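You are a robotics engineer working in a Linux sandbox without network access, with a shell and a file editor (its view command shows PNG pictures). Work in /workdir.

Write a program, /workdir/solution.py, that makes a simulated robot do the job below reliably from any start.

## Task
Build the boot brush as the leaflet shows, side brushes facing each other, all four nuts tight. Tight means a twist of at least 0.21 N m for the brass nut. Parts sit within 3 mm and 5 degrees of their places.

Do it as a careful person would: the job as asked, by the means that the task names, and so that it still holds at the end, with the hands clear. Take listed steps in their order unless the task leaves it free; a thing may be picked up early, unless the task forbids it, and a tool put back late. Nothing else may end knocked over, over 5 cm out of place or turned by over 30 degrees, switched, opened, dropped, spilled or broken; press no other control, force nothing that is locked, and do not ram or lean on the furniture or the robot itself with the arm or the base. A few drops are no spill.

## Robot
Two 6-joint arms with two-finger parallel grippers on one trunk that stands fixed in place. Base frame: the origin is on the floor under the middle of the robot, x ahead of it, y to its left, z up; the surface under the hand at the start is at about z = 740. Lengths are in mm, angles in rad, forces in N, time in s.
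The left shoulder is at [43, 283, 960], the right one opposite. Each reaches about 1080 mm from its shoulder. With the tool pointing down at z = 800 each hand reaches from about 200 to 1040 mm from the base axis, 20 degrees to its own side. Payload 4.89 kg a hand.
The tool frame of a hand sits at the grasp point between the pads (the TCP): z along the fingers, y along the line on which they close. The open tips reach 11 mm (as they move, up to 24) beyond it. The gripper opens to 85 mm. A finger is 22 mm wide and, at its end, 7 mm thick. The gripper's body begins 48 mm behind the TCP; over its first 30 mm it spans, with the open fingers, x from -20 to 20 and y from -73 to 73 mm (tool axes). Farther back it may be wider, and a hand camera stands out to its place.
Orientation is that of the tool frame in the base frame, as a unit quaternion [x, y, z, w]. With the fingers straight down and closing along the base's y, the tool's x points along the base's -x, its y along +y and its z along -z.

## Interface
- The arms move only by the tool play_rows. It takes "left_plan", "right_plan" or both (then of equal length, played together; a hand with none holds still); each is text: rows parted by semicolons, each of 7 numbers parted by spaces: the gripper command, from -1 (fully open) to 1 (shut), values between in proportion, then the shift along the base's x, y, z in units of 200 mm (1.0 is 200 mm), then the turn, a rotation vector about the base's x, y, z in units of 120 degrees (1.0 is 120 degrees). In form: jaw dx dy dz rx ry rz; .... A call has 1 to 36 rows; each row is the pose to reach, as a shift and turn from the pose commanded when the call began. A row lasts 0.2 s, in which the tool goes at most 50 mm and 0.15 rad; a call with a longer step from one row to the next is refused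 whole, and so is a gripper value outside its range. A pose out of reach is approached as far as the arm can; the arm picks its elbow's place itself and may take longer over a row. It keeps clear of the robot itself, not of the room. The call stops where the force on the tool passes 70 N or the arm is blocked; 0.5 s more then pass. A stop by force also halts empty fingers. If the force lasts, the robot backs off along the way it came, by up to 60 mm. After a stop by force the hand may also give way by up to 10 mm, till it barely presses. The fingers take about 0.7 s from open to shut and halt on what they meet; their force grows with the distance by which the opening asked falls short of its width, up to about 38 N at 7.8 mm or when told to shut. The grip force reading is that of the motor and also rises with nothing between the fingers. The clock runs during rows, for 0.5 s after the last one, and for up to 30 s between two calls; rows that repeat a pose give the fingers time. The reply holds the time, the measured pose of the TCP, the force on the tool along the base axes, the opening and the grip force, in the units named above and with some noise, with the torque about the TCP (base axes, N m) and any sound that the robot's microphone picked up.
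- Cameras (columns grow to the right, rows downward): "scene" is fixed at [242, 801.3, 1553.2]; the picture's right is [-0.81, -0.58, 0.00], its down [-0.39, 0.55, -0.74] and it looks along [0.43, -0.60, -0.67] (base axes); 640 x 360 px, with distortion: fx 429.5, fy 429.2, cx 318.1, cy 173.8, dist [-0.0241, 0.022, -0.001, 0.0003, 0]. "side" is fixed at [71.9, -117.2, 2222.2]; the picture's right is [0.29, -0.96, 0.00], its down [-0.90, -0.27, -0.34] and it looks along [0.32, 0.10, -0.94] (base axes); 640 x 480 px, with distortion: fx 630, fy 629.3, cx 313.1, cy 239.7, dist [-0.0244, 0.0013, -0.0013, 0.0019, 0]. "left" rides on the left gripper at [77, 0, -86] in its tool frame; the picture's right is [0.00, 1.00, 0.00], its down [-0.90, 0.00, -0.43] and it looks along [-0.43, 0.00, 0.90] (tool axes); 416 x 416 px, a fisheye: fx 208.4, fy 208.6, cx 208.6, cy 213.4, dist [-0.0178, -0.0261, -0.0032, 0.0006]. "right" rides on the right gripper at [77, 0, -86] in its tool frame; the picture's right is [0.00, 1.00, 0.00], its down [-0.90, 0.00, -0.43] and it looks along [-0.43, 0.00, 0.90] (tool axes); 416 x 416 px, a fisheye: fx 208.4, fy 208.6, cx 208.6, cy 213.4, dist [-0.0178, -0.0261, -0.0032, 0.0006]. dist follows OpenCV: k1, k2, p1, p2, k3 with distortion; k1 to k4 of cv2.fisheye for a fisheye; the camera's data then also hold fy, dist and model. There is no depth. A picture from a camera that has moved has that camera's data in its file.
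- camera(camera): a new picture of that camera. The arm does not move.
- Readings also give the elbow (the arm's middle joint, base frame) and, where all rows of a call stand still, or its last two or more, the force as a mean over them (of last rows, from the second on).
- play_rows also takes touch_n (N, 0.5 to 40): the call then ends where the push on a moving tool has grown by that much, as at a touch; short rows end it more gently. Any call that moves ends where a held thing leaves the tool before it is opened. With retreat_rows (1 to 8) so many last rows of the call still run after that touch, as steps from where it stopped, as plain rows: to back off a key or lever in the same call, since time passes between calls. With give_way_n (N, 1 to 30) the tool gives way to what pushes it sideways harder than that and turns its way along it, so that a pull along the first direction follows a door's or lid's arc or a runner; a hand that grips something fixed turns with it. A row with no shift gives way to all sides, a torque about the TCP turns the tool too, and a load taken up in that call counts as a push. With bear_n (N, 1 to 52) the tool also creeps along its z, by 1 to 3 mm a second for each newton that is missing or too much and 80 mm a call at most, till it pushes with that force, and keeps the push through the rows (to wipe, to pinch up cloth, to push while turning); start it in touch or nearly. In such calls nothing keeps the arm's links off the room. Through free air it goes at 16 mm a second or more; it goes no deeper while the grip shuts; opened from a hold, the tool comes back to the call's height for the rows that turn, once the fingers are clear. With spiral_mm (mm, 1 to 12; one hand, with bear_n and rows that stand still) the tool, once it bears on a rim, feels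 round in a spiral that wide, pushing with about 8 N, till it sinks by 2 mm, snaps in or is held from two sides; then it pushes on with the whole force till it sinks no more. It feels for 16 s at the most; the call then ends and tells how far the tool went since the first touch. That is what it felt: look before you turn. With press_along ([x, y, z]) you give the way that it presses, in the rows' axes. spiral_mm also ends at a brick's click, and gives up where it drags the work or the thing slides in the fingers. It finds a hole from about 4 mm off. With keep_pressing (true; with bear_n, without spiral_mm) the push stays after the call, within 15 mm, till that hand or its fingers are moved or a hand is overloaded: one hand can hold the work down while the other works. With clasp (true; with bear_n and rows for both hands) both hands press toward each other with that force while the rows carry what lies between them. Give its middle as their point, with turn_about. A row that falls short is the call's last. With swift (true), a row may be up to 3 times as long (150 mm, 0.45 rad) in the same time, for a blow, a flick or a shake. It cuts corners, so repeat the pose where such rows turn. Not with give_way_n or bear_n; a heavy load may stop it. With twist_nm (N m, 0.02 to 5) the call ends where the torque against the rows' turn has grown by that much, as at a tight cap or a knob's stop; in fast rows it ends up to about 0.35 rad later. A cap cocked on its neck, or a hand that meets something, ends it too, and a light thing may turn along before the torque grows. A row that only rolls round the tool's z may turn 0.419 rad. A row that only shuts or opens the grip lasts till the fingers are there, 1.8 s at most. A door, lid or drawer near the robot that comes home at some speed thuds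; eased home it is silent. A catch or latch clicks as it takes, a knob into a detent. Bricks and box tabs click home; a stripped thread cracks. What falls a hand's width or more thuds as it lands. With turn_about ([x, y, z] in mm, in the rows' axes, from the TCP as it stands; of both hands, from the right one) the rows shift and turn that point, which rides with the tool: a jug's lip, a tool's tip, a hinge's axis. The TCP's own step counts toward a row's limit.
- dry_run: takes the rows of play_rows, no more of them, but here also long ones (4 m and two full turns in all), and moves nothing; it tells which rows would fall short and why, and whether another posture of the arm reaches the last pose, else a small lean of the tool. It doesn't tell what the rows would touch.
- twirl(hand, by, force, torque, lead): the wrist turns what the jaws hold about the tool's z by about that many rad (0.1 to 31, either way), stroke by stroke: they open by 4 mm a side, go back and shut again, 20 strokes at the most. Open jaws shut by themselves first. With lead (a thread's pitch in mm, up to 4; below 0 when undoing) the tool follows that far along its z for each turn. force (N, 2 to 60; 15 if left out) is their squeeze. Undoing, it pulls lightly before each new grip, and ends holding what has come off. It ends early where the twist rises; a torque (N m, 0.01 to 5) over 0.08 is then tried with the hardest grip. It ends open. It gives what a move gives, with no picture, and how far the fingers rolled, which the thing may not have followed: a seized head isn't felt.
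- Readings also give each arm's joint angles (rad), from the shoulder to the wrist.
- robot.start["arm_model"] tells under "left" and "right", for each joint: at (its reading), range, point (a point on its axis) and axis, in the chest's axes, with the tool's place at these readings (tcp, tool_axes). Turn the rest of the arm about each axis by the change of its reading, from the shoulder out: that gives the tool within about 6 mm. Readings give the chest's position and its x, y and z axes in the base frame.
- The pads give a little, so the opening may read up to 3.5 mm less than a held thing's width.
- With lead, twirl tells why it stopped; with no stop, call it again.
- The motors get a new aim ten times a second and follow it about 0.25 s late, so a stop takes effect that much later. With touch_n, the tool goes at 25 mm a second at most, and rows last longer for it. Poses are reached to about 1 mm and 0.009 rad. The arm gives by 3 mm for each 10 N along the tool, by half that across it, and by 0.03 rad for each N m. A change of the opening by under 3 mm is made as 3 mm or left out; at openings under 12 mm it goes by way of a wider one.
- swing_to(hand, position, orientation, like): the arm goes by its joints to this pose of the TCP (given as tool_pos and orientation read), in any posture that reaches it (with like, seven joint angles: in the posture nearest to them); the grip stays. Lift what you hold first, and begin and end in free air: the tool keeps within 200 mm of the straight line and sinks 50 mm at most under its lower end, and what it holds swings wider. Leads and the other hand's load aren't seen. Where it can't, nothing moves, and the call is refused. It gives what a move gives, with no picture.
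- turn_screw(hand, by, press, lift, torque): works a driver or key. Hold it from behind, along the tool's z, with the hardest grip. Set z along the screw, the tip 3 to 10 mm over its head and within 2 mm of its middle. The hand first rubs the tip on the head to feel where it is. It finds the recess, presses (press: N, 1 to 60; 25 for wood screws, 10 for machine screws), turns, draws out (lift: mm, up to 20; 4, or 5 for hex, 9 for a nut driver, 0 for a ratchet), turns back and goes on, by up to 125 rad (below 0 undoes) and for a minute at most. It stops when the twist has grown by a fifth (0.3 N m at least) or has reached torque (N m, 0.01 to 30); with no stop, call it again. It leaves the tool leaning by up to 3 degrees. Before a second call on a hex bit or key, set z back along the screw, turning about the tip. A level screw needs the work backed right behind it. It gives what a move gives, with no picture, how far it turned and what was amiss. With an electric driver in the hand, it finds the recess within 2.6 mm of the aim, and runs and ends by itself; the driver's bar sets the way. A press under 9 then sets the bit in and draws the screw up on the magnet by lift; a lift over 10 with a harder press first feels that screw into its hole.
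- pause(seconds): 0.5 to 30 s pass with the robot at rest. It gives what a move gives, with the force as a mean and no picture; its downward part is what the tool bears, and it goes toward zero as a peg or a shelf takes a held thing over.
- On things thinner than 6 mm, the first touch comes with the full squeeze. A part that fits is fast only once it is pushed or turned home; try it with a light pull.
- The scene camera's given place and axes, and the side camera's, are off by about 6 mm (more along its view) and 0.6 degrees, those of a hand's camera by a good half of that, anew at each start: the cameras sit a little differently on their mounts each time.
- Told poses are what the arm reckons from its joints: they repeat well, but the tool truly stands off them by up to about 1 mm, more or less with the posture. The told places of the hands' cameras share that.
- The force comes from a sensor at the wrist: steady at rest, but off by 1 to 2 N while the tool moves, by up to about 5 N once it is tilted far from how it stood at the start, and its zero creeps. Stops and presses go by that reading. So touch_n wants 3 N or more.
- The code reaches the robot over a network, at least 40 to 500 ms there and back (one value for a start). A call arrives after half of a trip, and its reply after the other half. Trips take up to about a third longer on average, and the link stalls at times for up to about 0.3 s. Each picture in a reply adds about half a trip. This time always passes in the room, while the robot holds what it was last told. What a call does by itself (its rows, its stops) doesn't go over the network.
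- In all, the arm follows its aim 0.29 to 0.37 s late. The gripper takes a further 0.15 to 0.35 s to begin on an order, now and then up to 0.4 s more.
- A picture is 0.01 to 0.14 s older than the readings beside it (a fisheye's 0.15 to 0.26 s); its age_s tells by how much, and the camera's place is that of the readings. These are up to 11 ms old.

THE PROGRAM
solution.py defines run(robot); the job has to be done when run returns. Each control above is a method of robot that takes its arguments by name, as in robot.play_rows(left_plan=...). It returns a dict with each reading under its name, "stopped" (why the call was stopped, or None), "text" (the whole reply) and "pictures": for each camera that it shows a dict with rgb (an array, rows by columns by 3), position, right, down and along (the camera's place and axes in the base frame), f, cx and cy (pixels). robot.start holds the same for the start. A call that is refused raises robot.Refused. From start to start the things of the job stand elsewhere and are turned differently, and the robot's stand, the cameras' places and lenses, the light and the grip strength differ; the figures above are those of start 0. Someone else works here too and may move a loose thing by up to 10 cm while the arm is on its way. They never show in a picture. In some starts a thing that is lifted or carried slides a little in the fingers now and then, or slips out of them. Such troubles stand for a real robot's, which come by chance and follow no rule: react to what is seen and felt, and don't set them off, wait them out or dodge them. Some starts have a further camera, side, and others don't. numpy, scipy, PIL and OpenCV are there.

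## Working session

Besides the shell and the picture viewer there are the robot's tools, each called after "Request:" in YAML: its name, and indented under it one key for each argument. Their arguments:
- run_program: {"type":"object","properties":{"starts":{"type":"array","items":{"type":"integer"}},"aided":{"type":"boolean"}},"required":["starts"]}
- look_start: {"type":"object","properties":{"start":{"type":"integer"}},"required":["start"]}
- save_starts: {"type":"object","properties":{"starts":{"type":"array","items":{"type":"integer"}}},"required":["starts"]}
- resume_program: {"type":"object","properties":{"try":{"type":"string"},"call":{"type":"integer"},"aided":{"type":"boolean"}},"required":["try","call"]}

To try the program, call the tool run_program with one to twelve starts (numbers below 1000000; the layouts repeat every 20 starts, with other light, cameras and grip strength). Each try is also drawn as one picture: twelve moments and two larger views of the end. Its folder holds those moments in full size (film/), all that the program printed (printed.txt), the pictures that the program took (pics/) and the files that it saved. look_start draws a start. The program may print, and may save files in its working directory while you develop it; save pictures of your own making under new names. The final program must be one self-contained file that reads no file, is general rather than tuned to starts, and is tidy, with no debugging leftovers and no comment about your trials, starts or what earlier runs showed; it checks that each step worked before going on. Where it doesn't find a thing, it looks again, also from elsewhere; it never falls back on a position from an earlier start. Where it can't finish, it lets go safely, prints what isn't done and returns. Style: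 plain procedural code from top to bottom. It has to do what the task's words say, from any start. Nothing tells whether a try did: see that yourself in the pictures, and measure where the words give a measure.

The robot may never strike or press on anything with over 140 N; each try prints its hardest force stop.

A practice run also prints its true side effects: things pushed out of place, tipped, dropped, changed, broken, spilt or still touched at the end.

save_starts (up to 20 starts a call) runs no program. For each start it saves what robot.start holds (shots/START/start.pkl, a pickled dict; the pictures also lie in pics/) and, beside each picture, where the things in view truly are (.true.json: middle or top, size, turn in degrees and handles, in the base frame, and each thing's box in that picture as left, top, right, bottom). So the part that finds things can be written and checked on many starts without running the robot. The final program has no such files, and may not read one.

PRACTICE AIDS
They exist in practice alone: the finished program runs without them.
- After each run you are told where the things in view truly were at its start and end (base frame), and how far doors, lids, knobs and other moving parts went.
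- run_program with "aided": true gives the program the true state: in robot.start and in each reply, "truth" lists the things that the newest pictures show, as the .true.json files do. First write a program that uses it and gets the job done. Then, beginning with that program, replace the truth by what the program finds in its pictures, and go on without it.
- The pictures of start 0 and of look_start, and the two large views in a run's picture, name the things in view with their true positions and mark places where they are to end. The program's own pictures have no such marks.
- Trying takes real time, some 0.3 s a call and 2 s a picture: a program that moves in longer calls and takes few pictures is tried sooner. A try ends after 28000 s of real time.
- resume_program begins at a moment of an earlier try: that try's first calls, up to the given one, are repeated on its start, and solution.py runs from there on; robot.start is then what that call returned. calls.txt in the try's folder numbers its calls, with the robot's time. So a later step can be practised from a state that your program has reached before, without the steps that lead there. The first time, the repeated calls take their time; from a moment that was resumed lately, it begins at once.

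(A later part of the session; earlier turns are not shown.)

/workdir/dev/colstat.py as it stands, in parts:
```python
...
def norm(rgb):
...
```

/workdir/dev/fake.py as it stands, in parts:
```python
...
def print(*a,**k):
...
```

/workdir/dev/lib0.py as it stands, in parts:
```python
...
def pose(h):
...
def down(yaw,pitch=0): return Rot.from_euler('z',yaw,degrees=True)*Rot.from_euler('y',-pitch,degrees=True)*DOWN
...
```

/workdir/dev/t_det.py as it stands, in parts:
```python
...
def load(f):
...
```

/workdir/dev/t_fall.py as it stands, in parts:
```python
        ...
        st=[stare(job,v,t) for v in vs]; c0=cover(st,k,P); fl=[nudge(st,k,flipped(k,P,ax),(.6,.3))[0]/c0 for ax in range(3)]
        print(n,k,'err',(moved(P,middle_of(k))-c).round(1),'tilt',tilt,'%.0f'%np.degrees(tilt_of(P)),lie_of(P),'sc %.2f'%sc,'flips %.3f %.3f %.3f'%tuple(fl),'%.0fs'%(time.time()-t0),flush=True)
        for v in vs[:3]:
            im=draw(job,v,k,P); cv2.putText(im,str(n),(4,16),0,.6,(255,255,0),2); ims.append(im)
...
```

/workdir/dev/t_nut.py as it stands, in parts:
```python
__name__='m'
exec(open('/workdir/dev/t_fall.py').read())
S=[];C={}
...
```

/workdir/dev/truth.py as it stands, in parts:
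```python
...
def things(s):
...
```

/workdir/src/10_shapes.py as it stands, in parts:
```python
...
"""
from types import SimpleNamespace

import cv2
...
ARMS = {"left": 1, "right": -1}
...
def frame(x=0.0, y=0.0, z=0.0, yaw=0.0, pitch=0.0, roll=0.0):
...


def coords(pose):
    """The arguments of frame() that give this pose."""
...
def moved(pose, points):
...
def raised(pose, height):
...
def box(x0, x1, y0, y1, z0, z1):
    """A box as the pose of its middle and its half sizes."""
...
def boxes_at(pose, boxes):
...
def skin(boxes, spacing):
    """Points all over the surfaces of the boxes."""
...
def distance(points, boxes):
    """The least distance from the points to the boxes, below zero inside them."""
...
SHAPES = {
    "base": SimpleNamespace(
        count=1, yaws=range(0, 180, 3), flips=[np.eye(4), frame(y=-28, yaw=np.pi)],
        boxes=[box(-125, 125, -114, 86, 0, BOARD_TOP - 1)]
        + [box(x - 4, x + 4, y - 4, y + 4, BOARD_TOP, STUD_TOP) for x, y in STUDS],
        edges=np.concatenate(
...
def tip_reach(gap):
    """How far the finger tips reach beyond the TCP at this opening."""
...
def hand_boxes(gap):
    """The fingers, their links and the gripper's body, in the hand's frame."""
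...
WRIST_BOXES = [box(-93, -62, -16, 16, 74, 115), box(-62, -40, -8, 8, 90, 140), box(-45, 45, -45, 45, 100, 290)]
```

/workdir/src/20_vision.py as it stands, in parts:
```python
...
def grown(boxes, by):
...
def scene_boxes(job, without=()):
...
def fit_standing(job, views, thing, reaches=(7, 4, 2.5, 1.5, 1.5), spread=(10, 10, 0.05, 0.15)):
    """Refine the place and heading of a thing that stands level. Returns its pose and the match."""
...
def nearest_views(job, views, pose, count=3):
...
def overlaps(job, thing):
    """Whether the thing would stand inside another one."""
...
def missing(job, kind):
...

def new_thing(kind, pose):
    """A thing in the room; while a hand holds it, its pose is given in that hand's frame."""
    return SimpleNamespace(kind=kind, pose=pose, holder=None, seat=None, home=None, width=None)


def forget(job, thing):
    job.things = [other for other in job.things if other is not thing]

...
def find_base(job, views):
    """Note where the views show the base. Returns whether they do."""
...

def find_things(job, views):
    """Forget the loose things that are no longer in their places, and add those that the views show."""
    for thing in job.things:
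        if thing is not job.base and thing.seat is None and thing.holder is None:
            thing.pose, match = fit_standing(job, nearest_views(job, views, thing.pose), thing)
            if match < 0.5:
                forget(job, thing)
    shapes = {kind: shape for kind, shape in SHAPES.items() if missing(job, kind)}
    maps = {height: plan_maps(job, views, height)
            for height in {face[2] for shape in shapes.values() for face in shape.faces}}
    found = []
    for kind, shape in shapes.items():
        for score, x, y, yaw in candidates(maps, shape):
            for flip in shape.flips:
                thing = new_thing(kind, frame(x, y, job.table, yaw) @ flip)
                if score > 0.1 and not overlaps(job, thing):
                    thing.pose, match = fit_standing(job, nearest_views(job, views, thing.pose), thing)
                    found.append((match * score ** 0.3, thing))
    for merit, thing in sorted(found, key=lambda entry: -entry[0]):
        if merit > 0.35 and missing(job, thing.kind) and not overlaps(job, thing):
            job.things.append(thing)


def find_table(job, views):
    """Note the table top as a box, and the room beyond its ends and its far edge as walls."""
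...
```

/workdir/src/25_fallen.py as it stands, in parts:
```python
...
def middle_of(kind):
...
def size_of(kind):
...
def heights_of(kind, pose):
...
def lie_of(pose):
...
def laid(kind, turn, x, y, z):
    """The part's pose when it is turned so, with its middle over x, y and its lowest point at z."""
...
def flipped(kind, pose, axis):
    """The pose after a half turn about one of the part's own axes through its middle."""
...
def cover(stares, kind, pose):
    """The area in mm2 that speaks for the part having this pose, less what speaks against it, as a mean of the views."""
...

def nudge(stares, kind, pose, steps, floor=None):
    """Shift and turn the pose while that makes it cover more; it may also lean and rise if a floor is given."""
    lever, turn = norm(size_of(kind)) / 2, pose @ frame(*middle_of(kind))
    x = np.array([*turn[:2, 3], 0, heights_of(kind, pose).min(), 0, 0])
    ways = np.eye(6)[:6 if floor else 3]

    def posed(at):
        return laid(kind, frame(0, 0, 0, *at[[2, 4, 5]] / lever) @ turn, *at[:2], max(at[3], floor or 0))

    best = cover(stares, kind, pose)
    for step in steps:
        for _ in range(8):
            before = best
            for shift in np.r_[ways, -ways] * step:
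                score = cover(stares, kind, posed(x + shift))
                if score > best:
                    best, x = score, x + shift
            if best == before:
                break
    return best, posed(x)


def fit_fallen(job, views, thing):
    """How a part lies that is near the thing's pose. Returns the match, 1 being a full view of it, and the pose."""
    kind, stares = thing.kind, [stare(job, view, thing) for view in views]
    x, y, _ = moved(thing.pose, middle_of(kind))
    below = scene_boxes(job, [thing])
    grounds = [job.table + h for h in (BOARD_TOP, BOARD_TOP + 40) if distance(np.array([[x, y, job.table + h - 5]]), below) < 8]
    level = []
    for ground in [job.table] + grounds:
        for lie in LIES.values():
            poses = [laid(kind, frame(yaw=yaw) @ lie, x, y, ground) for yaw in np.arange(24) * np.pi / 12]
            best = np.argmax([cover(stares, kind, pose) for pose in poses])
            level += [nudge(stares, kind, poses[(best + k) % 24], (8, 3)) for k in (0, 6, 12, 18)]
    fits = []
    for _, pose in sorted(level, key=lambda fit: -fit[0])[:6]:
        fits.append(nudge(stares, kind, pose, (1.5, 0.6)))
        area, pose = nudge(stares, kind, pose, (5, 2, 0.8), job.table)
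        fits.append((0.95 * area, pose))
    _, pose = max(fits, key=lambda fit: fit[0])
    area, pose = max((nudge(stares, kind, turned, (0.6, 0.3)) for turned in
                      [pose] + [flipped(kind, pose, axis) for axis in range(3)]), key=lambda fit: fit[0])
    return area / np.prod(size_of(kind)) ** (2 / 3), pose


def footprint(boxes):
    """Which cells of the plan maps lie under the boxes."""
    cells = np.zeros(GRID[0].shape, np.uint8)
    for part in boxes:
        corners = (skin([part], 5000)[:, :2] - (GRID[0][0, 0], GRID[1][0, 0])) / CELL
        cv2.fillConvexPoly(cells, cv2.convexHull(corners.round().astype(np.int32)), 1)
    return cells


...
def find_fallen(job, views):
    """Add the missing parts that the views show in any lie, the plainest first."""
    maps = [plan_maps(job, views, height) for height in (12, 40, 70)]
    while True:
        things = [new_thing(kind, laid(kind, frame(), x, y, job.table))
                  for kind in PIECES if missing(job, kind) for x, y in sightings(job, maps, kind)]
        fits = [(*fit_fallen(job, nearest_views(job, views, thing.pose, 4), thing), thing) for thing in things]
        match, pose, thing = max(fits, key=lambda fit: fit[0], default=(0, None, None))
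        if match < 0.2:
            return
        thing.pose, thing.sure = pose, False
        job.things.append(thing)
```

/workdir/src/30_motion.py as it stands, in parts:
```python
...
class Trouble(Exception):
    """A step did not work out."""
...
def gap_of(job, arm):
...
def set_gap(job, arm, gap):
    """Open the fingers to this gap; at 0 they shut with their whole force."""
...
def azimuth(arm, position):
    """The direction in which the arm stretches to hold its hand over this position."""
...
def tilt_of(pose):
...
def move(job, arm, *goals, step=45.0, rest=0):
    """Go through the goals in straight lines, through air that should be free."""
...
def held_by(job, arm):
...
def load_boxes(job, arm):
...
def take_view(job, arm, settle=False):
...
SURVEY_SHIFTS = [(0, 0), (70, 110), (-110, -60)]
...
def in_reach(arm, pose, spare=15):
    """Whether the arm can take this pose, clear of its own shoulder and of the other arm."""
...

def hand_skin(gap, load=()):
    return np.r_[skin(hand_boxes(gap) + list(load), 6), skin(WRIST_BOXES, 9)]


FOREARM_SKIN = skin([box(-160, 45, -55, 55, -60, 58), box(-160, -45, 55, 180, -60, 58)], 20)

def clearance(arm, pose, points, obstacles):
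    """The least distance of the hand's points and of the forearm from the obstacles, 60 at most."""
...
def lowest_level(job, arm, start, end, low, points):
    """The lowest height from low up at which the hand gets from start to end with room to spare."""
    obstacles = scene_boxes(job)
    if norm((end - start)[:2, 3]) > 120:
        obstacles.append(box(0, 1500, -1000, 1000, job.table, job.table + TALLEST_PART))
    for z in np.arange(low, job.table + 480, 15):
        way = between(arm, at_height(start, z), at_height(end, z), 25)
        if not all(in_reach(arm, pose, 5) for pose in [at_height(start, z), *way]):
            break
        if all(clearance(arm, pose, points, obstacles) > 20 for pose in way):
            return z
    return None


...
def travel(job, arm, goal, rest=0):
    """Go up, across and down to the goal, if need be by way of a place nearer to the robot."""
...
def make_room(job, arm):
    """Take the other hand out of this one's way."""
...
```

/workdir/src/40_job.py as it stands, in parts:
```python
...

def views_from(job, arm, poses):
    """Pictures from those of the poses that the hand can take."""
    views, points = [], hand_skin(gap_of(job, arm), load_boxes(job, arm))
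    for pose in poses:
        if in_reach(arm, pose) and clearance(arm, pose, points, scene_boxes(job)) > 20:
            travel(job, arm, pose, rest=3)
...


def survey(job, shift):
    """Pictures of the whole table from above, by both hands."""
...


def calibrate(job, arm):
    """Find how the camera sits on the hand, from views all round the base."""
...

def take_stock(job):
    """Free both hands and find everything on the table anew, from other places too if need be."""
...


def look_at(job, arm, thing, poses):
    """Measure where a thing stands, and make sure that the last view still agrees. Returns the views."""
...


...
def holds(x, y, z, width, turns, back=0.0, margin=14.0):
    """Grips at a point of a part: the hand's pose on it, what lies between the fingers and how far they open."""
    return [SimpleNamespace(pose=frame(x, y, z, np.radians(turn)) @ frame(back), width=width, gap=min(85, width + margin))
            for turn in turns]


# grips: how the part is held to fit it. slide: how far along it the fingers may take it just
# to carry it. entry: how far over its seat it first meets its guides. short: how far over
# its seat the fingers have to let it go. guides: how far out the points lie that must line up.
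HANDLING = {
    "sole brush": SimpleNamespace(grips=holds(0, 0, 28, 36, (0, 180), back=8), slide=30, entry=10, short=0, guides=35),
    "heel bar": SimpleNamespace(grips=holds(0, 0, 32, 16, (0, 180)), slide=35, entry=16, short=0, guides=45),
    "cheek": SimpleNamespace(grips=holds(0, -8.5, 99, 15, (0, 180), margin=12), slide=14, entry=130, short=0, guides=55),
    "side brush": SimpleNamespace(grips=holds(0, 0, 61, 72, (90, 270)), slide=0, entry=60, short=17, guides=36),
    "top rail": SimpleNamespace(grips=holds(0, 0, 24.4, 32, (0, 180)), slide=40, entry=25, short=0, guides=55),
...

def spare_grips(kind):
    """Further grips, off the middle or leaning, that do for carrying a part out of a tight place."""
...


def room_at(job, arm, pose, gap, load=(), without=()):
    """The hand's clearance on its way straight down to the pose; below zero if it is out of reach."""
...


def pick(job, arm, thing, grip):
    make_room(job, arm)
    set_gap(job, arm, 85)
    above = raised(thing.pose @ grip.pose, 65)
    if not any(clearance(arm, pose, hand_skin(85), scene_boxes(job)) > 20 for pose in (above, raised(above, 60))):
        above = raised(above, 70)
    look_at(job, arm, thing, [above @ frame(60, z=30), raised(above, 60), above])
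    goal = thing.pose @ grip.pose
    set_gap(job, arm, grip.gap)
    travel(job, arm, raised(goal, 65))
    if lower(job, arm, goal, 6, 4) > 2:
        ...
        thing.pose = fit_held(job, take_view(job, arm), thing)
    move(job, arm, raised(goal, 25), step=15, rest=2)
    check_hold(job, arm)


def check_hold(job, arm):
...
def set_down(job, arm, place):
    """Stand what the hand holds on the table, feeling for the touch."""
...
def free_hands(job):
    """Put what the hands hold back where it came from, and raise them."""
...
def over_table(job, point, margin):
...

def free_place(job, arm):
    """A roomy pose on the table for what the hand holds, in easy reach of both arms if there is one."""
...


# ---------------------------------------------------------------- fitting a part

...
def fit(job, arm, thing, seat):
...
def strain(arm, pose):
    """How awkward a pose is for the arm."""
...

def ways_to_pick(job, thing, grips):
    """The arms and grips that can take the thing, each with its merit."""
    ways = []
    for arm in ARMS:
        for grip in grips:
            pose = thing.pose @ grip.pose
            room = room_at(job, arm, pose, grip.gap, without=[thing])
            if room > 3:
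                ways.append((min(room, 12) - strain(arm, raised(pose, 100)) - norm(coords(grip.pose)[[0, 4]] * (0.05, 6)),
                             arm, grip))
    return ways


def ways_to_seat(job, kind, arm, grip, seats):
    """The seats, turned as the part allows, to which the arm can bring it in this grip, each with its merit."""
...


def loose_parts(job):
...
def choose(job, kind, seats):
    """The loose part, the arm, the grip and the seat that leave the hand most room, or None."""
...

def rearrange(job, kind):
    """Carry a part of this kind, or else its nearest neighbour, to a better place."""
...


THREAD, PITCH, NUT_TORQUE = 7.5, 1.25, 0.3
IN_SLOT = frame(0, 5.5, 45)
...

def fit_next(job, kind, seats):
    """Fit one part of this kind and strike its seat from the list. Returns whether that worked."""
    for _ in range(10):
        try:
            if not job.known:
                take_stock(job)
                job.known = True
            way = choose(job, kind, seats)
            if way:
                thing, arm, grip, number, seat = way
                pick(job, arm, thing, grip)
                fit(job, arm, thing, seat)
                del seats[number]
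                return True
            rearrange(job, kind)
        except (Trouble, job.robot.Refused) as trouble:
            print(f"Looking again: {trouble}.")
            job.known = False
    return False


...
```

View /workdir/dev/m.png

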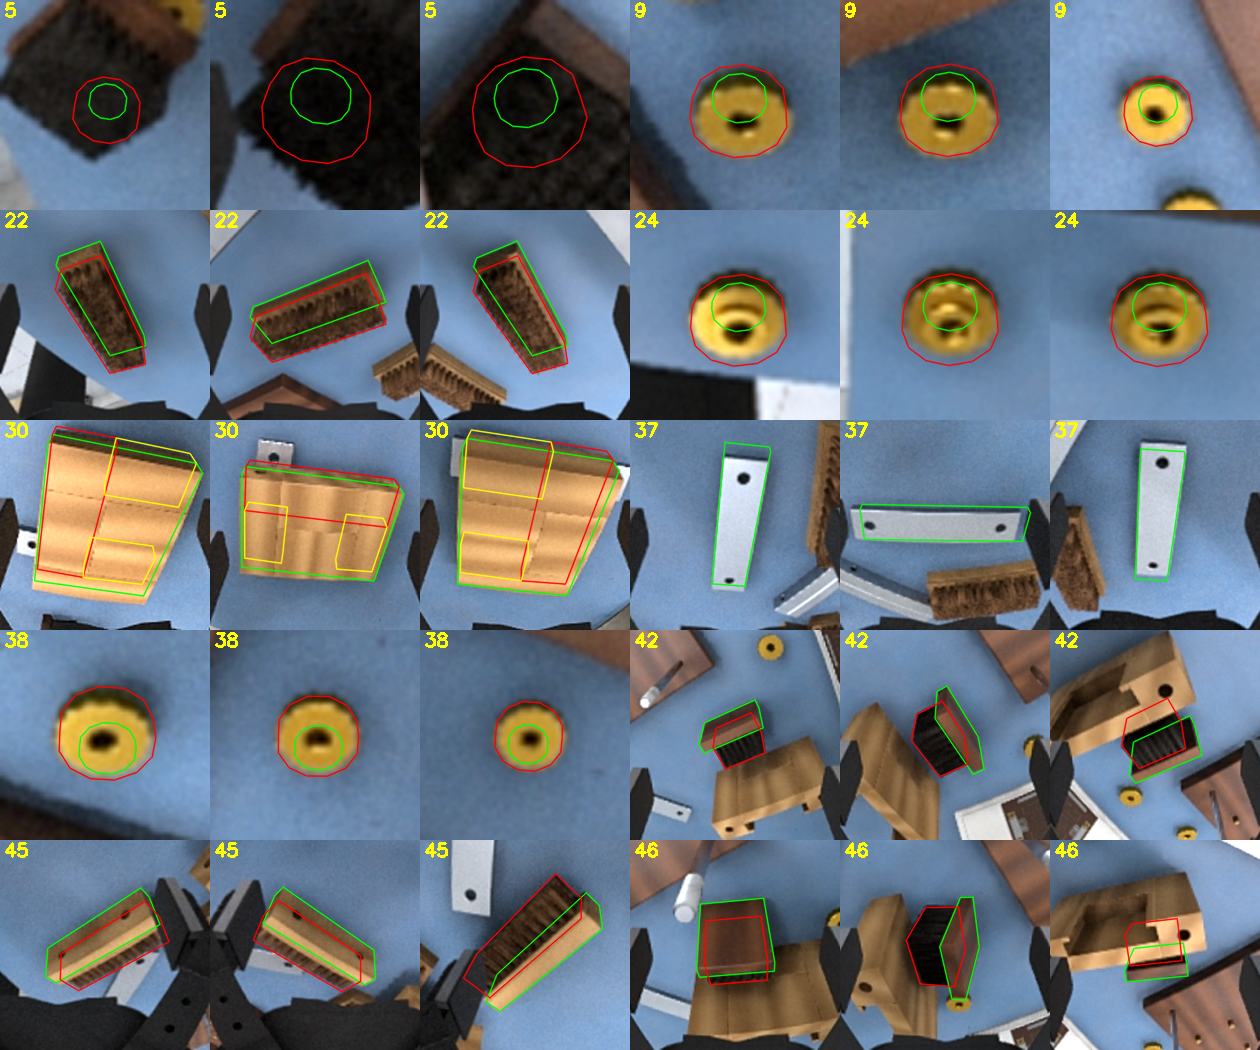

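```bash
cd /workdir; python3 - <<'EOF'
s=open('src/25_fallen.py').read()
a=s.index("def nudge("); b=s.index("def fit_fallen(")
s=s[:a]+'''def nudge(stares, kind, pose, steps, floor=None):
    """Shift and turn the pose while that makes it cover more; it may also lean and rise if a floor is given."""
    lever, longest = norm(size_of(kind)) / 2, pose[:2, np.argmax(norm(pose[:2, :3], axis=0) * size_of(kind))]
    spot = frame(*moved(pose, middle_of(kind)), np.arctan2(longest[1], longest[0]))
    x, ways = np.array([0, 0, 0, heights_of(kind, pose).min(), 0, 0]), np.eye(6)[:6 if floor else 3]

    def posed(at):
        shift = spot @ frame(*at[:2], 0, *at[[2, 4, 5]] / lever)
        return laid(kind, shift @ inv(spot) @ pose, *shift[:2, 3], max(at[3], floor or 0))

    best = cover(stares, kind, pose)
    for step in steps:
        for _ in range(12):
            before = best
            for shift in np.r_[ways, -ways] * step:
                score = cover(stares, kind, posed(x + shift))
                if score > best:
                    best, x = score, x + shift
            if best == before:
                break
    return best, posed(x)


'''+s[b:]
s=s.replace("fits.append((0.95 * area, pose))","fits.append((area - 1.5 * np.sqrt(abs(area)), pose))")
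open('src/25_fallen.py','w').write(s)
s=open('dev/t_fall.py').read()
s=s.replace("        for v in vs[:3]:","""        if k=='nut':
            u=new_thing('nut',frame(*moved(P,middle_of(k))[:2],740)); job.things[i]=u
            print('     z',[ (fit_standing(job,vs,u,r,(3,3,4,0.01))[0][2,3]-740).round(1) for r in ((7,4,2.5,1.5,1.5),(4,2.5,1.5))]); job.things[i]=t
        for v in vs[:3]:""")
s=s.replace("'%.0f'%np.degrees(tilt_of(P)),","'%.0f z%.1f'%(np.degrees(tilt_of(P)),heights_of(k,P).min()-740),")
open('dev/t_fall.py','w').write(s)
EOF
(python3 dev/t_fall.py 0,4,5 > dev/o1.txt 2>&1 &  python3 dev/t_fall.py 7,9 > dev/o2.txt 2>&1; wait); cat dev/o1.txt dev/o2.txt | sed 's/flips.*//; s/np.float64//g' | grep -v -i "warn\|st=" | awk '{printf "%s | ", $0; if (NR%2==0) print ""}'
```

```text
0 nut err [ 0.  -0.2  0. ] tilt 180 180 z0.0 upside down sc 1.20  |      z [(-4.9), (-4.9)] | 
1 heel bar err [-0.3  1.1  0. ] tilt 90 90 z0.0 face down sc 2.08  | 2 cheek err [-1.  -0.2  0.5] tilt 180 180 z0.0 upside down sc 1.29  | 
3 sole brush err [ 1.1 -0.6  5.2] tilt 180 179 z5.0 upside down sc 1.34  | 4 side brush err [ 0.7  0.4 -1.2] tilt 90 90 z0.0 face up sc 1.03  | 
5 nut err [-38.7 -27.6  24. ] tilt 0 0 z24.0 upright sc 0.06  |      z [(-2.4), (-2.8)] | 
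6 cheek err [-0.1 -0.5  0. ] tilt 90 90 z0.0 face down sc 1.92  | 7 side brush err [-0.7 -0.5  0.2] tilt 90 90 z0.0 on one end sc 0.85  | 
8 top rail err [0.1 0.  0. ] tilt 0 0 z0.0 upright sc 3.50  | 9 nut err [0.4 1.2 0. ] tilt 0 0 z0.0 upright sc 0.00  | 
     z [(-0.8), (-0.8)] | 10 heel bar err [0.1 0.7 0. ] tilt 90 90 z0.0 face down sc 2.10  | 
11 cheek err [ 0.1 -0.1  0. ] tilt 90 90 z0.0 face up sc 1.72  | 12 sole brush err [1.2 0.5 0. ] tilt 0 0 z0.0 upright sc 1.45  | 
13 side brush err [ 1.7  1.3 -0.3] tilt 67 68 z0.0 face up sc 0.90  | 14 nut err [0.5 0.1 0. ] tilt 180 180 z0.0 upside down sc 1.19  | 
     z [(-4.6), (-4.5)] | 15 cheek err [-0.3  0.1  0. ] tilt 90 90 z0.0 on the other end sc 0.97  | 
16 sole brush err [0.7 0.5 0. ] tilt 94 90 z0.0 face up sc 1.40  | 17 side brush err [-0.5 -0.3  0. ] tilt 90 90 z0.0 face down sc 1.19  | 
18 top rail err [0.6 1.  0. ] tilt 180 180 z0.0 upside down sc 3.48  | 19 nut err [0.7 0.2 0. ] tilt 180 180 z0.0 upside down sc 1.19  | 
     z [(-4.9), (-4.7)] | 20 heel bar err [-0.5 -0.3  0. ] tilt 90 90 z0.0 face up sc 2.09  | 
21 cheek err [-0.5  0.7  0.5] tilt 0 0 z0.0 upright sc 1.04  | 22 sole brush err [-0.5  0.6  0. ] tilt 0 0 z0.0 upright sc 0.00  | 
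23 side brush err [ 0.9 -0.4  0. ] tilt 90 90 z0.0 face up sc 0.96  | 24 nut err [-0.3 -0.4  0. ] tilt 180 0 z0.0 upright sc 1.20  | 
     z [(-4.2), (-4.2)] | 25 cheek err [0.  0.9 1.8] tilt 90 90 z9.0 face up sc 1.57  | 
26 sole brush err [0.5 1.2 0.7] tilt 94 97 z0.0 face up sc 1.37  | 27 side brush err [ 0.4  0.  -1.1] tilt 96 96 z0.0 face up sc 0.99  | 
28 top rail err [-0.1 -0.3  0. ] tilt 0 0 z0.0 upright sc 3.52  | 29 heel bar err [ 0.6 -0.   0. ] tilt 90 90 z0.0 face up sc 1.69  | 
30 cheek err [-0.4 -0.1  0.7] tilt 90 90 z2.6 face down sc 1.71  | 31 sole brush err [ 1.  -0.5  0. ] tilt 0 0 z0.0 upright sc 1.37  | 
32 side brush err [-0.9  0.5  0.5] tilt 180 0 z0.0 upright sc 0.94  | 33 nut err [-0.  -0.6  0. ] tilt 180 180 z0.0 upside down sc 1.14  | 
     z [(-4.8), (-4.7)] | 34 cheek err [0.1 0.4 0. ] tilt 90 90 z0.0 face down sc 1.68  | 
35 sole brush err [ 0.4 -0.3  0. ] tilt 0 0 z0.0 upright sc 1.29  | 36 side brush err [ 0.2 -0.4  0. ] tilt 90 90 z0.0 face up sc 1.00  | 
37 top rail err [-0.6 -0.1  0. ] tilt 180 0 z0.0 upright sc 3.48  | 38 nut err [ 0.2 -0.4  0. ] tilt 0 0 z0.0 upright sc 0.01  | 
     z [(-0.5), (-0.5)] | 39 heel bar err [0.3 0.6 0. ] tilt 90 90 z0.0 face down sc 1.90  | 
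40 cheek err [-0.2  0.4  0.6] tilt 79 79 z1.4 face down sc 1.81  | 41 sole brush err [ 0.2 -1.3  0. ] tilt 0 0 z0.0 upright sc 1.45  | 
42 side brush err [0.8 0.4 0.5] tilt 0 0 z0.0 upright sc 0.00  | 43 nut err [0.6 0.7 0. ] tilt 0 0 z0.0 upright sc 0.79  | 
     z [(-1.4), (-1.4)] | 44 cheek err [0.2 1.  0.5] tilt 0 0 z0.0 upright sc 0.98  | 
45 sole brush err [ 14.  -51.2   0. ] tilt 94 90 z0.0 face up sc 1.37  | 46 side brush err [-0.  -0.5  0.1] tilt 90 90 z0.0 on the other end sc 0.45  | 
47 top rail err [-0.5  0.   0. ] tilt 0 0 z0.0 upright sc 3.15  | 
```

```bash
cd /workdir; grep -h "held" runs/016*/printed.txt | sed -E 's/.*held ([a-z ]+) v .* gap/\1/' | sort | uniq -c | awk '{k=$2$3; if ($3+0>0) k=$2; a[k]=a[k]" "$NF} END {for (k in a) print k, a[k]}'; grep -h "PICK" runs/01[56]*/printed.txt | grep "side brush" | sed 's/.*grip//' | sort | uniq -c; python3 - <<'EOF'
import json,glob
d=json.load(open(glob.glob('/workdir/shots/0/pics/*scene.true.json')[0]))
seen=set()
for t in (d if isinstance(d,list) else d['things']):
    if t['name'] not in seen: seen.add(t['name']); print({k:v for k,v in t.items() if k not in('box',)})
EOF
```

```text
[1402]STOP  981.8]
[1215]STOP  903.8]
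[  1055.2] 1054.8] 1055.0] 1055.4]
nut  29.5 29.6 29.9 30.0
toprail  31.9 32.0
heelbar  15.9 16.0 16.1
cheek  14.7 14.8 14.9 15.0 15.1 15.2 15.3
[1091]STOP  1055.2]
solebrush  35.9 36.0
sidebrush  71.9 72.0
     15  -90.0
      9  90.0
      7  [  0.   0.  61. -90.   0.   0.]
      9  [ 0.  0. 61. 90.  0.  0.]
{'name': 'boot brush base', 'centre': [633.0, 89.0, 817.0], 'size': [250.0, 200.0, 154.0], 'yaw': -90.0, 'tilt': 0, 'foot_top_z': [740.0, 894.0]}
{'name': 'sole brush', 'centre': [448.0, 237.0, 760.0], 'size': [110.0, 36.0, 41.0], 'yaw': 97.0, 'tilt': 0, 'foot_top_z': [740.0, 781.0]}
{'name': 'heel bar', 'centre': [668.0, 477.0, 757.0], 'size': [120.0, 16.0, 34.0], 'yaw': 135.0, 'tilt': 0, 'foot_top_z': [740.0, 774.0]}
{'name': 'wooden cheek', 'centre': [662.0, -230.0, 792.0], 'size': [32.0, 140.0, 105.0], 'yaw': 98.0, 'tilt': 0, 'foot_top_z': [740.0, 845.0]}
{'name': 'side brush', 'centre': [479.0, -174.0, 769.0], 'size': [44.0, 72.0, 59.0], 'yaw': 114.0, 'tilt': 0, 'foot_top_z': [740.0, 799.0]}
{'name': 'top rail', 'centre': [730.0, -399.0, 744.0], 'size': [32.0, 140.0, 8.0], 'yaw': -35.0, 'tilt': 0, 'foot_top_z': [740.0, 748.0]}
{'name': 'brass nut', 'centre': [476.0, -306.0, 747.0], 'size': [30.0, 30.0, 14.0], 'yaw': 42.0, 'tilt': 0, 'foot_top_z': [740.0, 754.0]}
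{'name': 'boot brush leaflet', 'centre': [890.0, 90.0, 873.0], 'size': [420.0, 193.0, 265.0], 'yaw': -89.0, 'tilt': 0, 'foot_top_z': [740.0, 1005.0]}
```

```bash
cd /workdir; python3 - <<'EOF'
def sub(path, *pairs):
    s=open(path).read()
    for a,b in pairs:
        assert s.count(a)==1,(path,a,s.count(a))
        s=s.replace(a,b)
    open(path,'w').write(s)
def cut(path,start,end,new):
    s=open(path).read(); a=s.index(start); b=s.index(end,a) if end else len(s)
    open(path,'w').write(s[:a]+new+s[b:])
open('dev/ed.py','w').write('''def sub(path, *pairs):
    s=open(path).read()
    for a,b in pairs:
        assert s.count(a)==1,(path,a,s.count(a))
        s=s.replace(a,b)
    open(path,'w').write(s)
def cut(path,start,end,new):
    s=open(path).read(); a=s.index(start); b=s.index(end,a) if end else len(s)
    open(path,'w').write(s[:a]+new+s[b:])
S,V,F,M,J=['/workdir/src/%s.py'%n for n in ('10_shapes','20_vision','25_fallen','30_motion','40_job')]
''')
exec(open('dev/ed.py').read())
sub(S,("from types import SimpleNamespace\n","from functools import lru_cache\nfrom itertools import product\nfrom types import SimpleNamespace\n"))
sub(V,('''def new_thing(kind, pose):
    """A thing in the room; while a hand holds it, its pose is given in that hand's frame."""
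    return SimpleNamespace(kind=kind, pose=pose, holder=None, seat=None, home=None, width=None)
''','''def new_thing(kind, pose):
    """A thing in the room; while a hand holds it, its pose is given in that hand's frame.

    Its lie tells which way up it rests, and is None as long as that is in doubt.
    """
    return SimpleNamespace(kind=kind, pose=pose, lie="upright", holder=None, seat=None, home=None, width=None)
'''))
cut(V,"def find_things(","    maps = {height",'''def check_things(job, views):
    """Forget the loose things that the views do not show upright in their places."""
    for thing in job.things:
        if thing is not job.base and thing.seat is None:
            thing.pose, match = fit_standing(job, nearest_views(job, views, thing.pose), thing)
            if match < 0.5 or thing.lie != "upright":
                forget(job, thing)


def find_standing(job, views, kinds):
    """Add the missing things of these kinds that the views show standing upright."""
    shapes = {kind: SHAPES[kind] for kind in kinds if missing(job, kind)}
''')
sub(F,("        fits.append((area - 1.5 * np.sqrt(abs(area)), pose))\n",
'''        propped = distance(skin(boxes_at(pose, SHAPES[kind].boxes), 6), below) < 6
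        fits.append((area - (1.5 if propped else 5) * np.sqrt(abs(area)), pose))
'''),
("        thing.pose, thing.sure = pose, False\n","        thing.pose, thing.lie = pose, None\n"),
("def footprint(",'''def turns_left(kind, lie):
    """How many quarter turns it takes to stand a part up from this lie."""
    if lie == "upright" or (lie == "upside down" and kind in ("side brush", "top rail")):
        return 0
    if (kind, lie) == ("cheek", "face down"):
        return 3
    return 1 if "end" in lie or ("face" in lie and kind in ("cheek", "side brush", "nut")) else 2


def settle_lie(job, views, thing):
    """Name the way in which a part lies, and square its pose up with the table unless it is propped on something."""
    kind, pose = thing.kind, thing.pose
    if kind == "nut":
        pose = pose @ frame(yaw=np.arctan2(pose[2, 1], pose[2, 0]))
    if lie_of(pose) == "upside down" and not turns_left(kind, "upside down"):
        pose = flipped(kind, pose, 1)
    lie, (x, y, _) = lie_of(pose), moved(pose, middle_of(kind))
    thing.lie, thing.pose = lie, laid(kind, frame(yaw=coords(pose @ inv(LIES[lie]))[3]) @ LIES[lie], x, y, job.table)
    if LIES[lie][2, :3] @ pose[2, :3] < 0.99 or heights_of(kind, pose).min() > job.table + 4 or overlaps(job, thing):
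        thing.lie, thing.pose = "propped", pose
    elif kind == "nut" and "end" not in lie:
        thing.pose = frame(x, y, job.table)
        wheel_lower_by = job.table - fit_standing(job, views, thing, spread=(3, 3, 4, 0.01))[0][2, 3]
        thing.lie = "upside down" if wheel_lower_by > 2.8 else "upright"
        thing.pose = laid(kind, LIES[thing.lie], x, y, job.table)


def footprint('''))
sub(M,("    obstacles = scene_boxes(job)\n    if norm","    obstacles = scene_boxes(job) + job.top\n    if norm"))
cut(J,"def views_from(","def survey(",'''def can_look_from(job, arm, pose):
    points = hand_skin(gap_of(job, arm), load_boxes(job, arm))
    return in_reach(arm, pose) and clearance(arm, pose, points, scene_boxes(job)) > 20


def views_from(job, arm, poses):
    """Pictures from those of the poses that the hand can take."""
    views = []
    for pose in poses:
        if can_look_from(job, arm, pose):
            travel(job, arm, pose, rest=3)
            views.append(take_view(job, arm))
    return views


''')
cut(J,"def take_stock(","def look_at(",'''def inspect(job, thing):
    """Take a camera round a part to see just how it lies, and forget the part if it is not there."""
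    x, y, _ = moved(thing.pose, middle_of(thing.kind))
    top, tours = max(heights_of(thing.kind, thing.pose).max(), job.table + 35), {arm: [] for arm in ARMS}
    for arm, (yaw, back) in product(ARMS, ((-2.3, 70), (-0.8, 70), (0, -40), (0.8, 70), (2.3, 70))):
        poses = [frame(x, y, top + height, yaw + azimuth(arm, (x, y))) @ frame(-back) for height in (60, 110, 170)]
        tours[arm] += [pose for pose in poses if can_look_from(job, arm, pose)][:1]
    arm = max(ARMS, key=lambda arm: (len(tours[arm]), ARMS[arm] * y))
    make_room(job, arm)
    set_gap(job, arm, 85)
    views = views_from(job, arm, tours[arm])
    match, thing.pose = fit_fallen(job, views, thing) if views else (0, thing.pose)
    if match < 0.2:
        forget(job, thing)
    else:
        settle_lie(job, views, thing)


def take_stock(job):
    """Free both hands and find everything on the table anew, from other places too if need be."""
    free_hands(job)
    views, untouched = [], len(job.calibrated) < len(ARMS)
    for shift in SURVEY_SHIFTS:
        views += survey(job, shift)
        find_table(job, views)
        if not find_base(job, views):
            continue
        if len(job.calibrated) < len(ARMS):
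            find_standing(job, views, SHAPES)
            for arm in reversed(ARMS):
                calibrate(job, arm)
        check_things(job, views)
        find_standing(job, views, SHAPES if untouched else ["leaflet"])
        find_fallen(job, views)
        for thing in job.things:
            if thing.lie is None:
                inspect(job, thing)
        if not any(missing(job, kind) for kind in SHAPES):
            break
    if not job.calibrated:
        raise Trouble("the base is nowhere to be seen")


''')
sub(J,('''    return [SimpleNamespace(pose=frame(x, y, z, np.radians(turn)) @ frame(back), width=width, gap=min(85, width + margin))
            for turn in turns]
''','''    return [SimpleNamespace(pose=frame(x, y, z, np.radians(turn)) @ frame(back), width=width,
                            gap=min(85, width + margin), merit=0, lies=["upright"]) for turn in turns]
'''),
('''# grips: how the part is held to fit it. slide: how far along it the fingers may take it just
# to carry it. entry: how far over its seat it first meets its guides. short: how far over
# its seat the fingers have to let it go. guides: how far out the points lie that must line up.
''','''# grips: how the part is held to fit it. entry: how far over its seat it first meets its guides.
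# short: how far over its seat the fingers have to let it go. guides: how far out the points
# lie that must line up.
'''))
import re
s=open(J).read(); s=re.sub(r"slide=\d+, ","",s); open(J,'w').write(s)
cut(J,"def spare_grips(","def room_at(",'''# Where a part can be pinched just to move it: a box of it, and the axis along which the fingers close on that.
PINCHES = {
    "sole brush": [(box(-50, 50, -17.3, 17.3, 0, 40), axis) for axis in (1, 2)],
    "heel bar": [(box(-60, 60, -8, 8, 0, 33), axis) for axis in (1, 2)],
    "cheek": [(box(-25, 25, -16, -1, 45, 105), 1), (box(-70, 70, -16, 16, 0, 45), 1)]
    + [(box(30 * s, 70 * s, y, 16, z, 105), axis) for s in (-1, 1) for y, z, axis in ((-16, 0, 1), (-1, 45, 0))],
    "side brush": [(box(-36, 36, -6, 6, 0, 59), 0), (box(-25, 25, -6, 38, 4, 55), 1), (box(-25, 25, 6, 38, 4, 55), 2)],
    "top rail": [(box(-70, 70, -16, 16, 0, 8), axis) for axis in (1, 2)],
    "nut": [(boxes_at(frame(yaw=k * np.pi / 4), [box(-3, 3, -15, 15, 4, 14)])[0], 1) for k in range(4)],
}
LEANS = [np.radians(quarter + more) for quarter in range(0, 360, 90) for more in (0, 22, 37, 45, 53, 68)]


@lru_cache
def hand_corners(*gaps):
    return skin([part for gap in gaps for part in hand_boxes(gap)] + grown(WRIST_BOXES, 5), 500)


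def pinch_at(kind, pinch, approach, slide):
    """The deepest grip on a pinch box from this side that keeps clear of the part itself, and
    of the table in each lie in which the hand then points down. None if the pads get too little hold."""
    (middle, half), axis = pinch
    face, width = moved(inv(approach) @ middle, skin([(frame(), half * (np.arange(3) != axis))], 1)), 2 * half[axis]
    grid = np.stack(np.meshgrid(*[np.arange(0.5 - h, h) if k != axis else 0 for k, h in enumerate(half)]), -1)
    face = moved(inv(approach) @ middle, grid.reshape(-1, 3))
    x, top = face[face[:, 2] > face[:, 2].max() - 0.1].mean(0)[[0, 2]]
    gap, tip = min(85, width + 14), tip_reach(width)
    pose, lies = approach @ frame(x + slide, 0, top + tip - 36), []
    for lie, turn in LIES.items():
        hand = laid(kind, turn, 0, 0, 0) @ pose
        if tilt_of(hand) < 0.96 and abs(hand[2, 1]) < 0.01:
            pose = pose @ frame(z=max(0, 2.5 - moved(hand, hand_corners(width, gap))[:, 2].min()) / hand[2, 2])
            lies.append(lie)
    while lies:
        spots = moved(inv(pose) @ approach, face)
        under = spots[(abs(spots[:, 0]) < 11) & (spots[:, 2] > -tip) & (spots[:, 2] < 30 - tip)]
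        if len(under) < min(75, 0.45 * len(face)):
            break
        if all(distance(moved(pose, finger_skin(opening)), SHAPES[kind].boxes) > room
               for opening, room in ((gap, 3), (width + 3, 0.4))):
            lever = norm(moved(pose, under.mean(0)) - middle_of(kind))
            return SimpleNamespace(pose=pose, width=width, gap=gap, lies=lies,
                                   merit=5 * min(1, len(under) / min(300, len(face))) - lever / 12)
        pose = pose @ frame(z=3)
    return None


@lru_cache
def spare_grips(kind):
    """Grips from all sides that do for moving a part, and for turning it from one of their lies into another."""
    grips = []
    for pinch, lean, camera in product(PINCHES[kind], LEANS, (0, np.pi)):
        closing = [frame(yaw=np.pi / 2), frame(), frame(roll=np.pi / 2)][pinch[1]]
        approach = pinch[0][0] @ closing @ frame(pitch=lean) @ frame(yaw=camera)
        grips += [pinch_at(kind, pinch, approach, slide) for slide in np.linspace(-1, 1, 9) * size_of(kind).max() / 4]
    return sorted(filter(None, grips), key=lambda grip: -grip.merit)


''')
sub(J,("    face, width = moved(inv(approach) @ middle, skin([(frame(), half * (np.arange(3) != axis))], 1)), 2 * half[axis]\n",""),
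("    gap, tip = min(85, width + 14), tip_reach(width)\n","    width = 2 * half[axis]\n    gap, tip = min(85, width + 14), tip_reach(width)\n"))
cut(M,"def hand_skin(","FOREARM_SKIN",'''@lru_cache
def finger_skin(gap):
    return skin(hand_boxes(gap), 6)


def hand_skin(gap, load=()):
    return np.r_[finger_skin(gap), skin([*load, *WRIST_BOXES], 8)]


''')
cut(J,"def pick(","    goal = thing.pose @ grip.pose",'''def pick(job, arm, thing, grip):
    make_room(job, arm)
    lie, thing.lie = thing.lie, None
    if lie == "upright":
        set_gap(job, arm, 85)
        above = frame(*coords(raised(thing.pose @ grip.pose, 65))[:4])
        if not any(can_look_from(job, arm, pose) for pose in (above, raised(above, 60))):
            above = raised(above, 70)
        look_at(job, arm, thing, [above @ frame(60, z=30), raised(above, 60), above])
''')
sub(J,("    move(job, arm, raised(goal, 25), step=15, rest=2)\n    check_hold(job, arm)\n","    move(job, arm, raised(goal, 25), step=15, rest=2)\n    check_hold(job, arm)\n    thing.lie = lie\n"))
cut(J,"def free_place(","# ---------------------------------------------------------------- fitting a part",'''def roomy_spots(job, arm):
    """Some spots on the table with room round them, in easy reach of both arms if may be: merit, x, y."""
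    obstacles, spots, apart = scene_boxes(job), [], []
    for x, y in product(range(280, 900, 25), range(-600, 601, 25)):
        hand = frame(x, y, job.table + 120, azimuth(arm, (x, y)))
        if in_reach(arm, hand, 40) and over_table(job, (x, y), 85):
            room = distance(np.array([[x, y, job.table + 10], [x, y, job.table + 120]]), obstacles)
            spots.append((min(room, 130) + 60 * all(in_reach(other, hand, 50) for other in ARMS) - abs(y) / 50, x, y))
    for spot in sorted(spots, reverse=True):
        if all(np.hypot(spot[1] - x, spot[2] - y) > 60 for _, x, y in apart):
            apart.append(spot)
    return apart[:20]


def free_place(job, arm, lie):
    """A roomy pose on the table in this lie for what the hand holds, from which it can be taken on further."""
    thing, places = held_by(job, arm), []
    kind, gap = thing.kind, min(85, thing.width + 12)
    for (merit, x, y), yaw in product(roomy_spots(job, arm), np.arange(12) * np.pi / 6):
        place = laid(kind, frame(yaw=yaw) @ LIES[lie], x, y, job.table)
        room = room_at(job, arm, place @ inv(thing.pose), gap, load_boxes(job, arm))
        if room > 10:
            places.append((min(room, 35) + merit / 4 - strain(arm, raised(place @ inv(thing.pose), 100)), place))
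    places = [place for _, place in sorted(places, key=lambda entry: -entry[0])]
    if not places:
        raise Trouble(f"no room to set the {kind} down")
    onward = [grip for grip in spare_grips(kind) if lie in grip.lies and best_lie(kind, grip) != lie][:40]
    grips = onward if turns_left(kind, lie) else HANDLING[kind].grips
    return next((place for place in places[:25] if any(ways_to_pick(job, new_thing(kind, place), grips))), places[0])


''')
cut(J,"def ways_to_pick(","def ways_to_seat(",'''def ways_to_pick(job, thing, grips):
    """The arms and grips that can take the thing, each with its merit."""
    for arm, grip in product(ARMS, grips):
        pose = thing.pose @ grip.pose
        if tilt_of(pose) < 0.96 and moved(pose, hand_corners(grip.width, grip.gap))[:, 2].min() > job.table - 0.5:
            room = room_at(job, arm, pose, grip.gap, without=[thing])
            if room > 2:
                yield min(room, 12) + grip.merit - strain(arm, raised(pose, 100)) - 2 * tilt_of(pose), arm, grip


''')
cut(J,"def rearrange(","THREAD, PITCH",'''def best_lie(kind, grip):
    return min(grip.lies, key=lambda lie: turns_left(kind, lie))


def rearrange(job, wanted):
    """Carry one of the wanted parts to a better place, turning it toward upright; or else its nearest neighbour."""
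    for thing in sorted(loose_parts(job), key=lambda thing: min(norm((thing.pose - w.pose)[:2, 3]) for w in wanted)):
        kind, ways = thing.kind, ways_to_pick(job, thing, spare_grips(thing.kind))
        way = max(ways, key=lambda way: way[0] - 9 * turns_left(kind, best_lie(kind, way[2])), default=None)
        if way:
            _, arm, grip = way
            pick(job, arm, thing, grip)
            thing.lie = None
            set_down(job, arm, free_place(job, arm, best_lie(kind, grip)))
            inspect(job, thing)
            if thing.lie is None:
                raise Trouble(f"the {kind} is not where it was set down")
            return
    raise Trouble(f"no hand can get at the {wanted[0].kind}")


''')
cut(J,"def fit_next(","        except (Trouble, job.robot",'''def fit_next(job, kind, seats):
    """Fit one part of this kind and strike its seat from the list. Returns whether that worked."""
    for _ in range(16):
        try:
            if not job.known:
                take_stock(job)
                job.known = True
            wanted = [thing for thing in loose_parts(job) if thing.kind == kind]
            fallen = [thing for thing in loose_parts(job) if thing.lie != "upright"]
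            if not wanted:
                raise Trouble(f"no {kind} is to be seen")
            way = None if fallen else choose(job, kind, seats)
            if way:
                thing, arm, grip, number, seat = way
                pick(job, arm, thing, grip)
                fit(job, arm, thing, seat)
                del seats[number]
                return True
            rearrange(job, fallen or wanted)
''')
EOF
cat > dev/t_pinch.py <<'EOF'
import glob,time,collections
for _f in sorted(glob.glob('/workdir/src/*.py')): exec(open(_f).read())
np.set_printoptions(suppress=True,precision=0,linewidth=200)
for k in PINCHES:
    t0=time.time(); G=spare_grips(k); print(k,len(G),'%.1fs'%(time.time()-t0))
    by=collections.defaultdict(list)
    for g in G: by[tuple(g.lies)].append(g)
    for L,gs in by.items():
        if 'on the other end' in L or (k in('sole brush','heel bar','top rail','nut') and 'face down' in L): continue
        g=gs[0]; print('   ',L,len(gs),'merit %.1f'%g.merit,'w',g.width,'tip',moved(g.pose,(0,0,-tip_reach(g.width))),'tilts',[round(np.degrees(tilt_of(LIES[l]@g.pose))) for l in L])
EOF
python3 dev/t_pinch.py
```

```text
sole brush 688 0.7s
    ('face up',) 46 merit 5.0 w 40.0 tip [ -0. -15.  20.] tilts [0]
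    ('upside down',) 46 merit 4.9 w 34.6 tip [-0.  0. 36.] tilts [0]
    ('upright',) 46 merit 4.9 w 34.6 tip [0. 0. 4.] tilts [0]
    ('face up', 'on one end') 40 merit 3.6 w 40.0 tip [-6.  5. 20.] tilts [37, 53]
    ('upright', 'on one end') 42 merit 3.5 w 34.6 tip [-6.  0. 27.] tilts [37, 53]
    ('upside down', 'on one end') 42 merit 3.5 w 34.6 tip [-6.  0. 13.] tilts [37, 53]
    ('on one end',) 88 merit 2.6 w 40.0 tip [-14.   0.  20.] tilts [0]
heel bar 532 0.5s
    ('upright',) 42 merit 4.9 w 16.0 tip [0. 0. 2.] tilts [0]
    ('upside down',) 42 merit 4.9 w 16.0 tip [-0.  0. 30.] tilts [0]
    ('face up',) 38 merit 4.6 w 33.0 tip [-0. -5. 16.] tilts [0]
    ('upside down', 'on one end') 36 merit 3.1 w 16.0 tip [-14.   0.  11.] tilts [37, 53]
    ('upright', 'on one end') 36 merit 3.1 w 16.0 tip [-14.   0.  22.] tilts [37, 53]
    ('on one end',) 72 merit 1.9 w 33.0 tip [-23.   1.  16.] tilts [22]
    ('face up', 'on one end') 21 merit 1.2 w 33.0 tip [-17.   1.  16.] tilts [37, 53]
cheek 1032 8.1s
    ('upside down',) 126 merit 2.4 w 32.0 tip [-0.  0. 36.] tilts [0]
    ('upright',) 126 merit 2.3 w 15.0 tip [ 0. -8. 68.] tilts [0]
    ('upright', 'on one end') 108 merit 1.1 w 15.0 tip [ 6. -8. 93.] tilts [37, 53]
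    ('on one end',) 90 merit 1.0 w 32.0 tip [-33.   0.  39.] tilts [22]
    ('upside down', 'on one end') 117 merit 0.8 w 32.0 tip [40.  0. 27.] tilts [37, 53]
    ('face up',) 60 merit 0.6 w 40.0 tip [50.  1. 66.] tilts [0]
    ('upside down', 'face up') 26 merit -0.3 w 40.0 tip [-50.   7.  74.] tilts [53, 37]
    ('upright', 'face up') 64 merit -0.6 w 40.0 tip [-50.   7.  65.] tilts [53, 37]
side brush 892 1.5s
    ('on one end',) 84 merit 4.7 w 44.0 tip [12. 16. 30.] tilts [0]
    ('upright',) 96 merit 4.7 w 44.0 tip [ 0. 16. 18.] tilts [0]
    ('upside down',) 96 merit 4.7 w 44.0 tip [-0. 16. 40.] tilts [0]
    ('face up',) 84 merit 4.5 w 51.0 tip [-0.  8. 30.] tilts [0]
    ('face up', 'on one end') 47 merit 4.2 w 51.0 tip [ 4. 14. 30.] tilts [37, 53]
    ('upside down', 'on one end') 54 merit 3.9 w 44.0 tip [-1. 16. 33.] tilts [53, 37]
    ('upright', 'on one end') 54 merit 3.9 w 44.0 tip [-1. 16. 26.] tilts [53, 37]
    ('upside down', 'face down') 38 merit 3.7 w 72.0 tip [ 0. 12. 37.] tilts [53, 37]
    ('upright', 'face down') 38 merit 3.7 w 72.0 tip [ 0. 12. 22.] tilts [53, 37]
    ('face down',) 38 merit 3.0 w 72.0 tip [ 0. 21. 28.] tilts [22]
    ('upright', 'face up') 12 merit 0.3 w 72.0 tip [ 0.  5. 28.] tilts [37, 53]
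    ('upside down', 'face up') 12 merit 0.3 w 72.0 tip [ 0.  5. 31.] tilts [37, 53]
top rail 364 0.4s
    ('face up',) 42 merit 4.9 w 8.0 tip [ -0. -13.   4.] tilts [0]
    ('face up', 'on one end') 33 merit 2.1 w 8.0 tip [-27.   3.   4.] tilts [37, 53]
    ('upright',) 18 merit 1.7 w 32.0 tip [0. 0. 2.] tilts [0]
    ('upside down',) 18 merit 1.7 w 32.0 tip [-0.  0.  6.] tilts [0]
    ('on one end',) 56 merit 1.1 w 8.0 tip [-33. -10.   4.] tilts [22]
nut 716 1.1s
    ('upright',) 296 merit 4.8 w 30.0 tip [-7.  0.  2.] tilts [0]
    ('on one end',) 54 merit 4.8 w 30.0 tip [12.  0.  3.] tilts [0]
    ('face up',) 54 merit 4.8 w 30.0 tip [-0. -8.  3.] tilts [22]
    ('upright', 'on one end') 14 merit 4.1 w 30.0 tip [ 6. -0. 12.] tilts [53, 37]
    ('upright', 'face up') 14 merit 4.1 w 30.0 tip [-0. -6. 12.] tilts [53, 37]
    ('upside down',) 140 merit 3.5 w 30.0 tip [ 7.  0. 12.] tilts [0]
    ('upside down', 'on one end') 2 merit 2.2 w 30.0 tip [4. 0. 4.] tilts [45, 45]
    ('upside down', 'face up') 2 merit 2.2 w 30.0 tip [-0. -4.  4.] tilts [45, 45]
```

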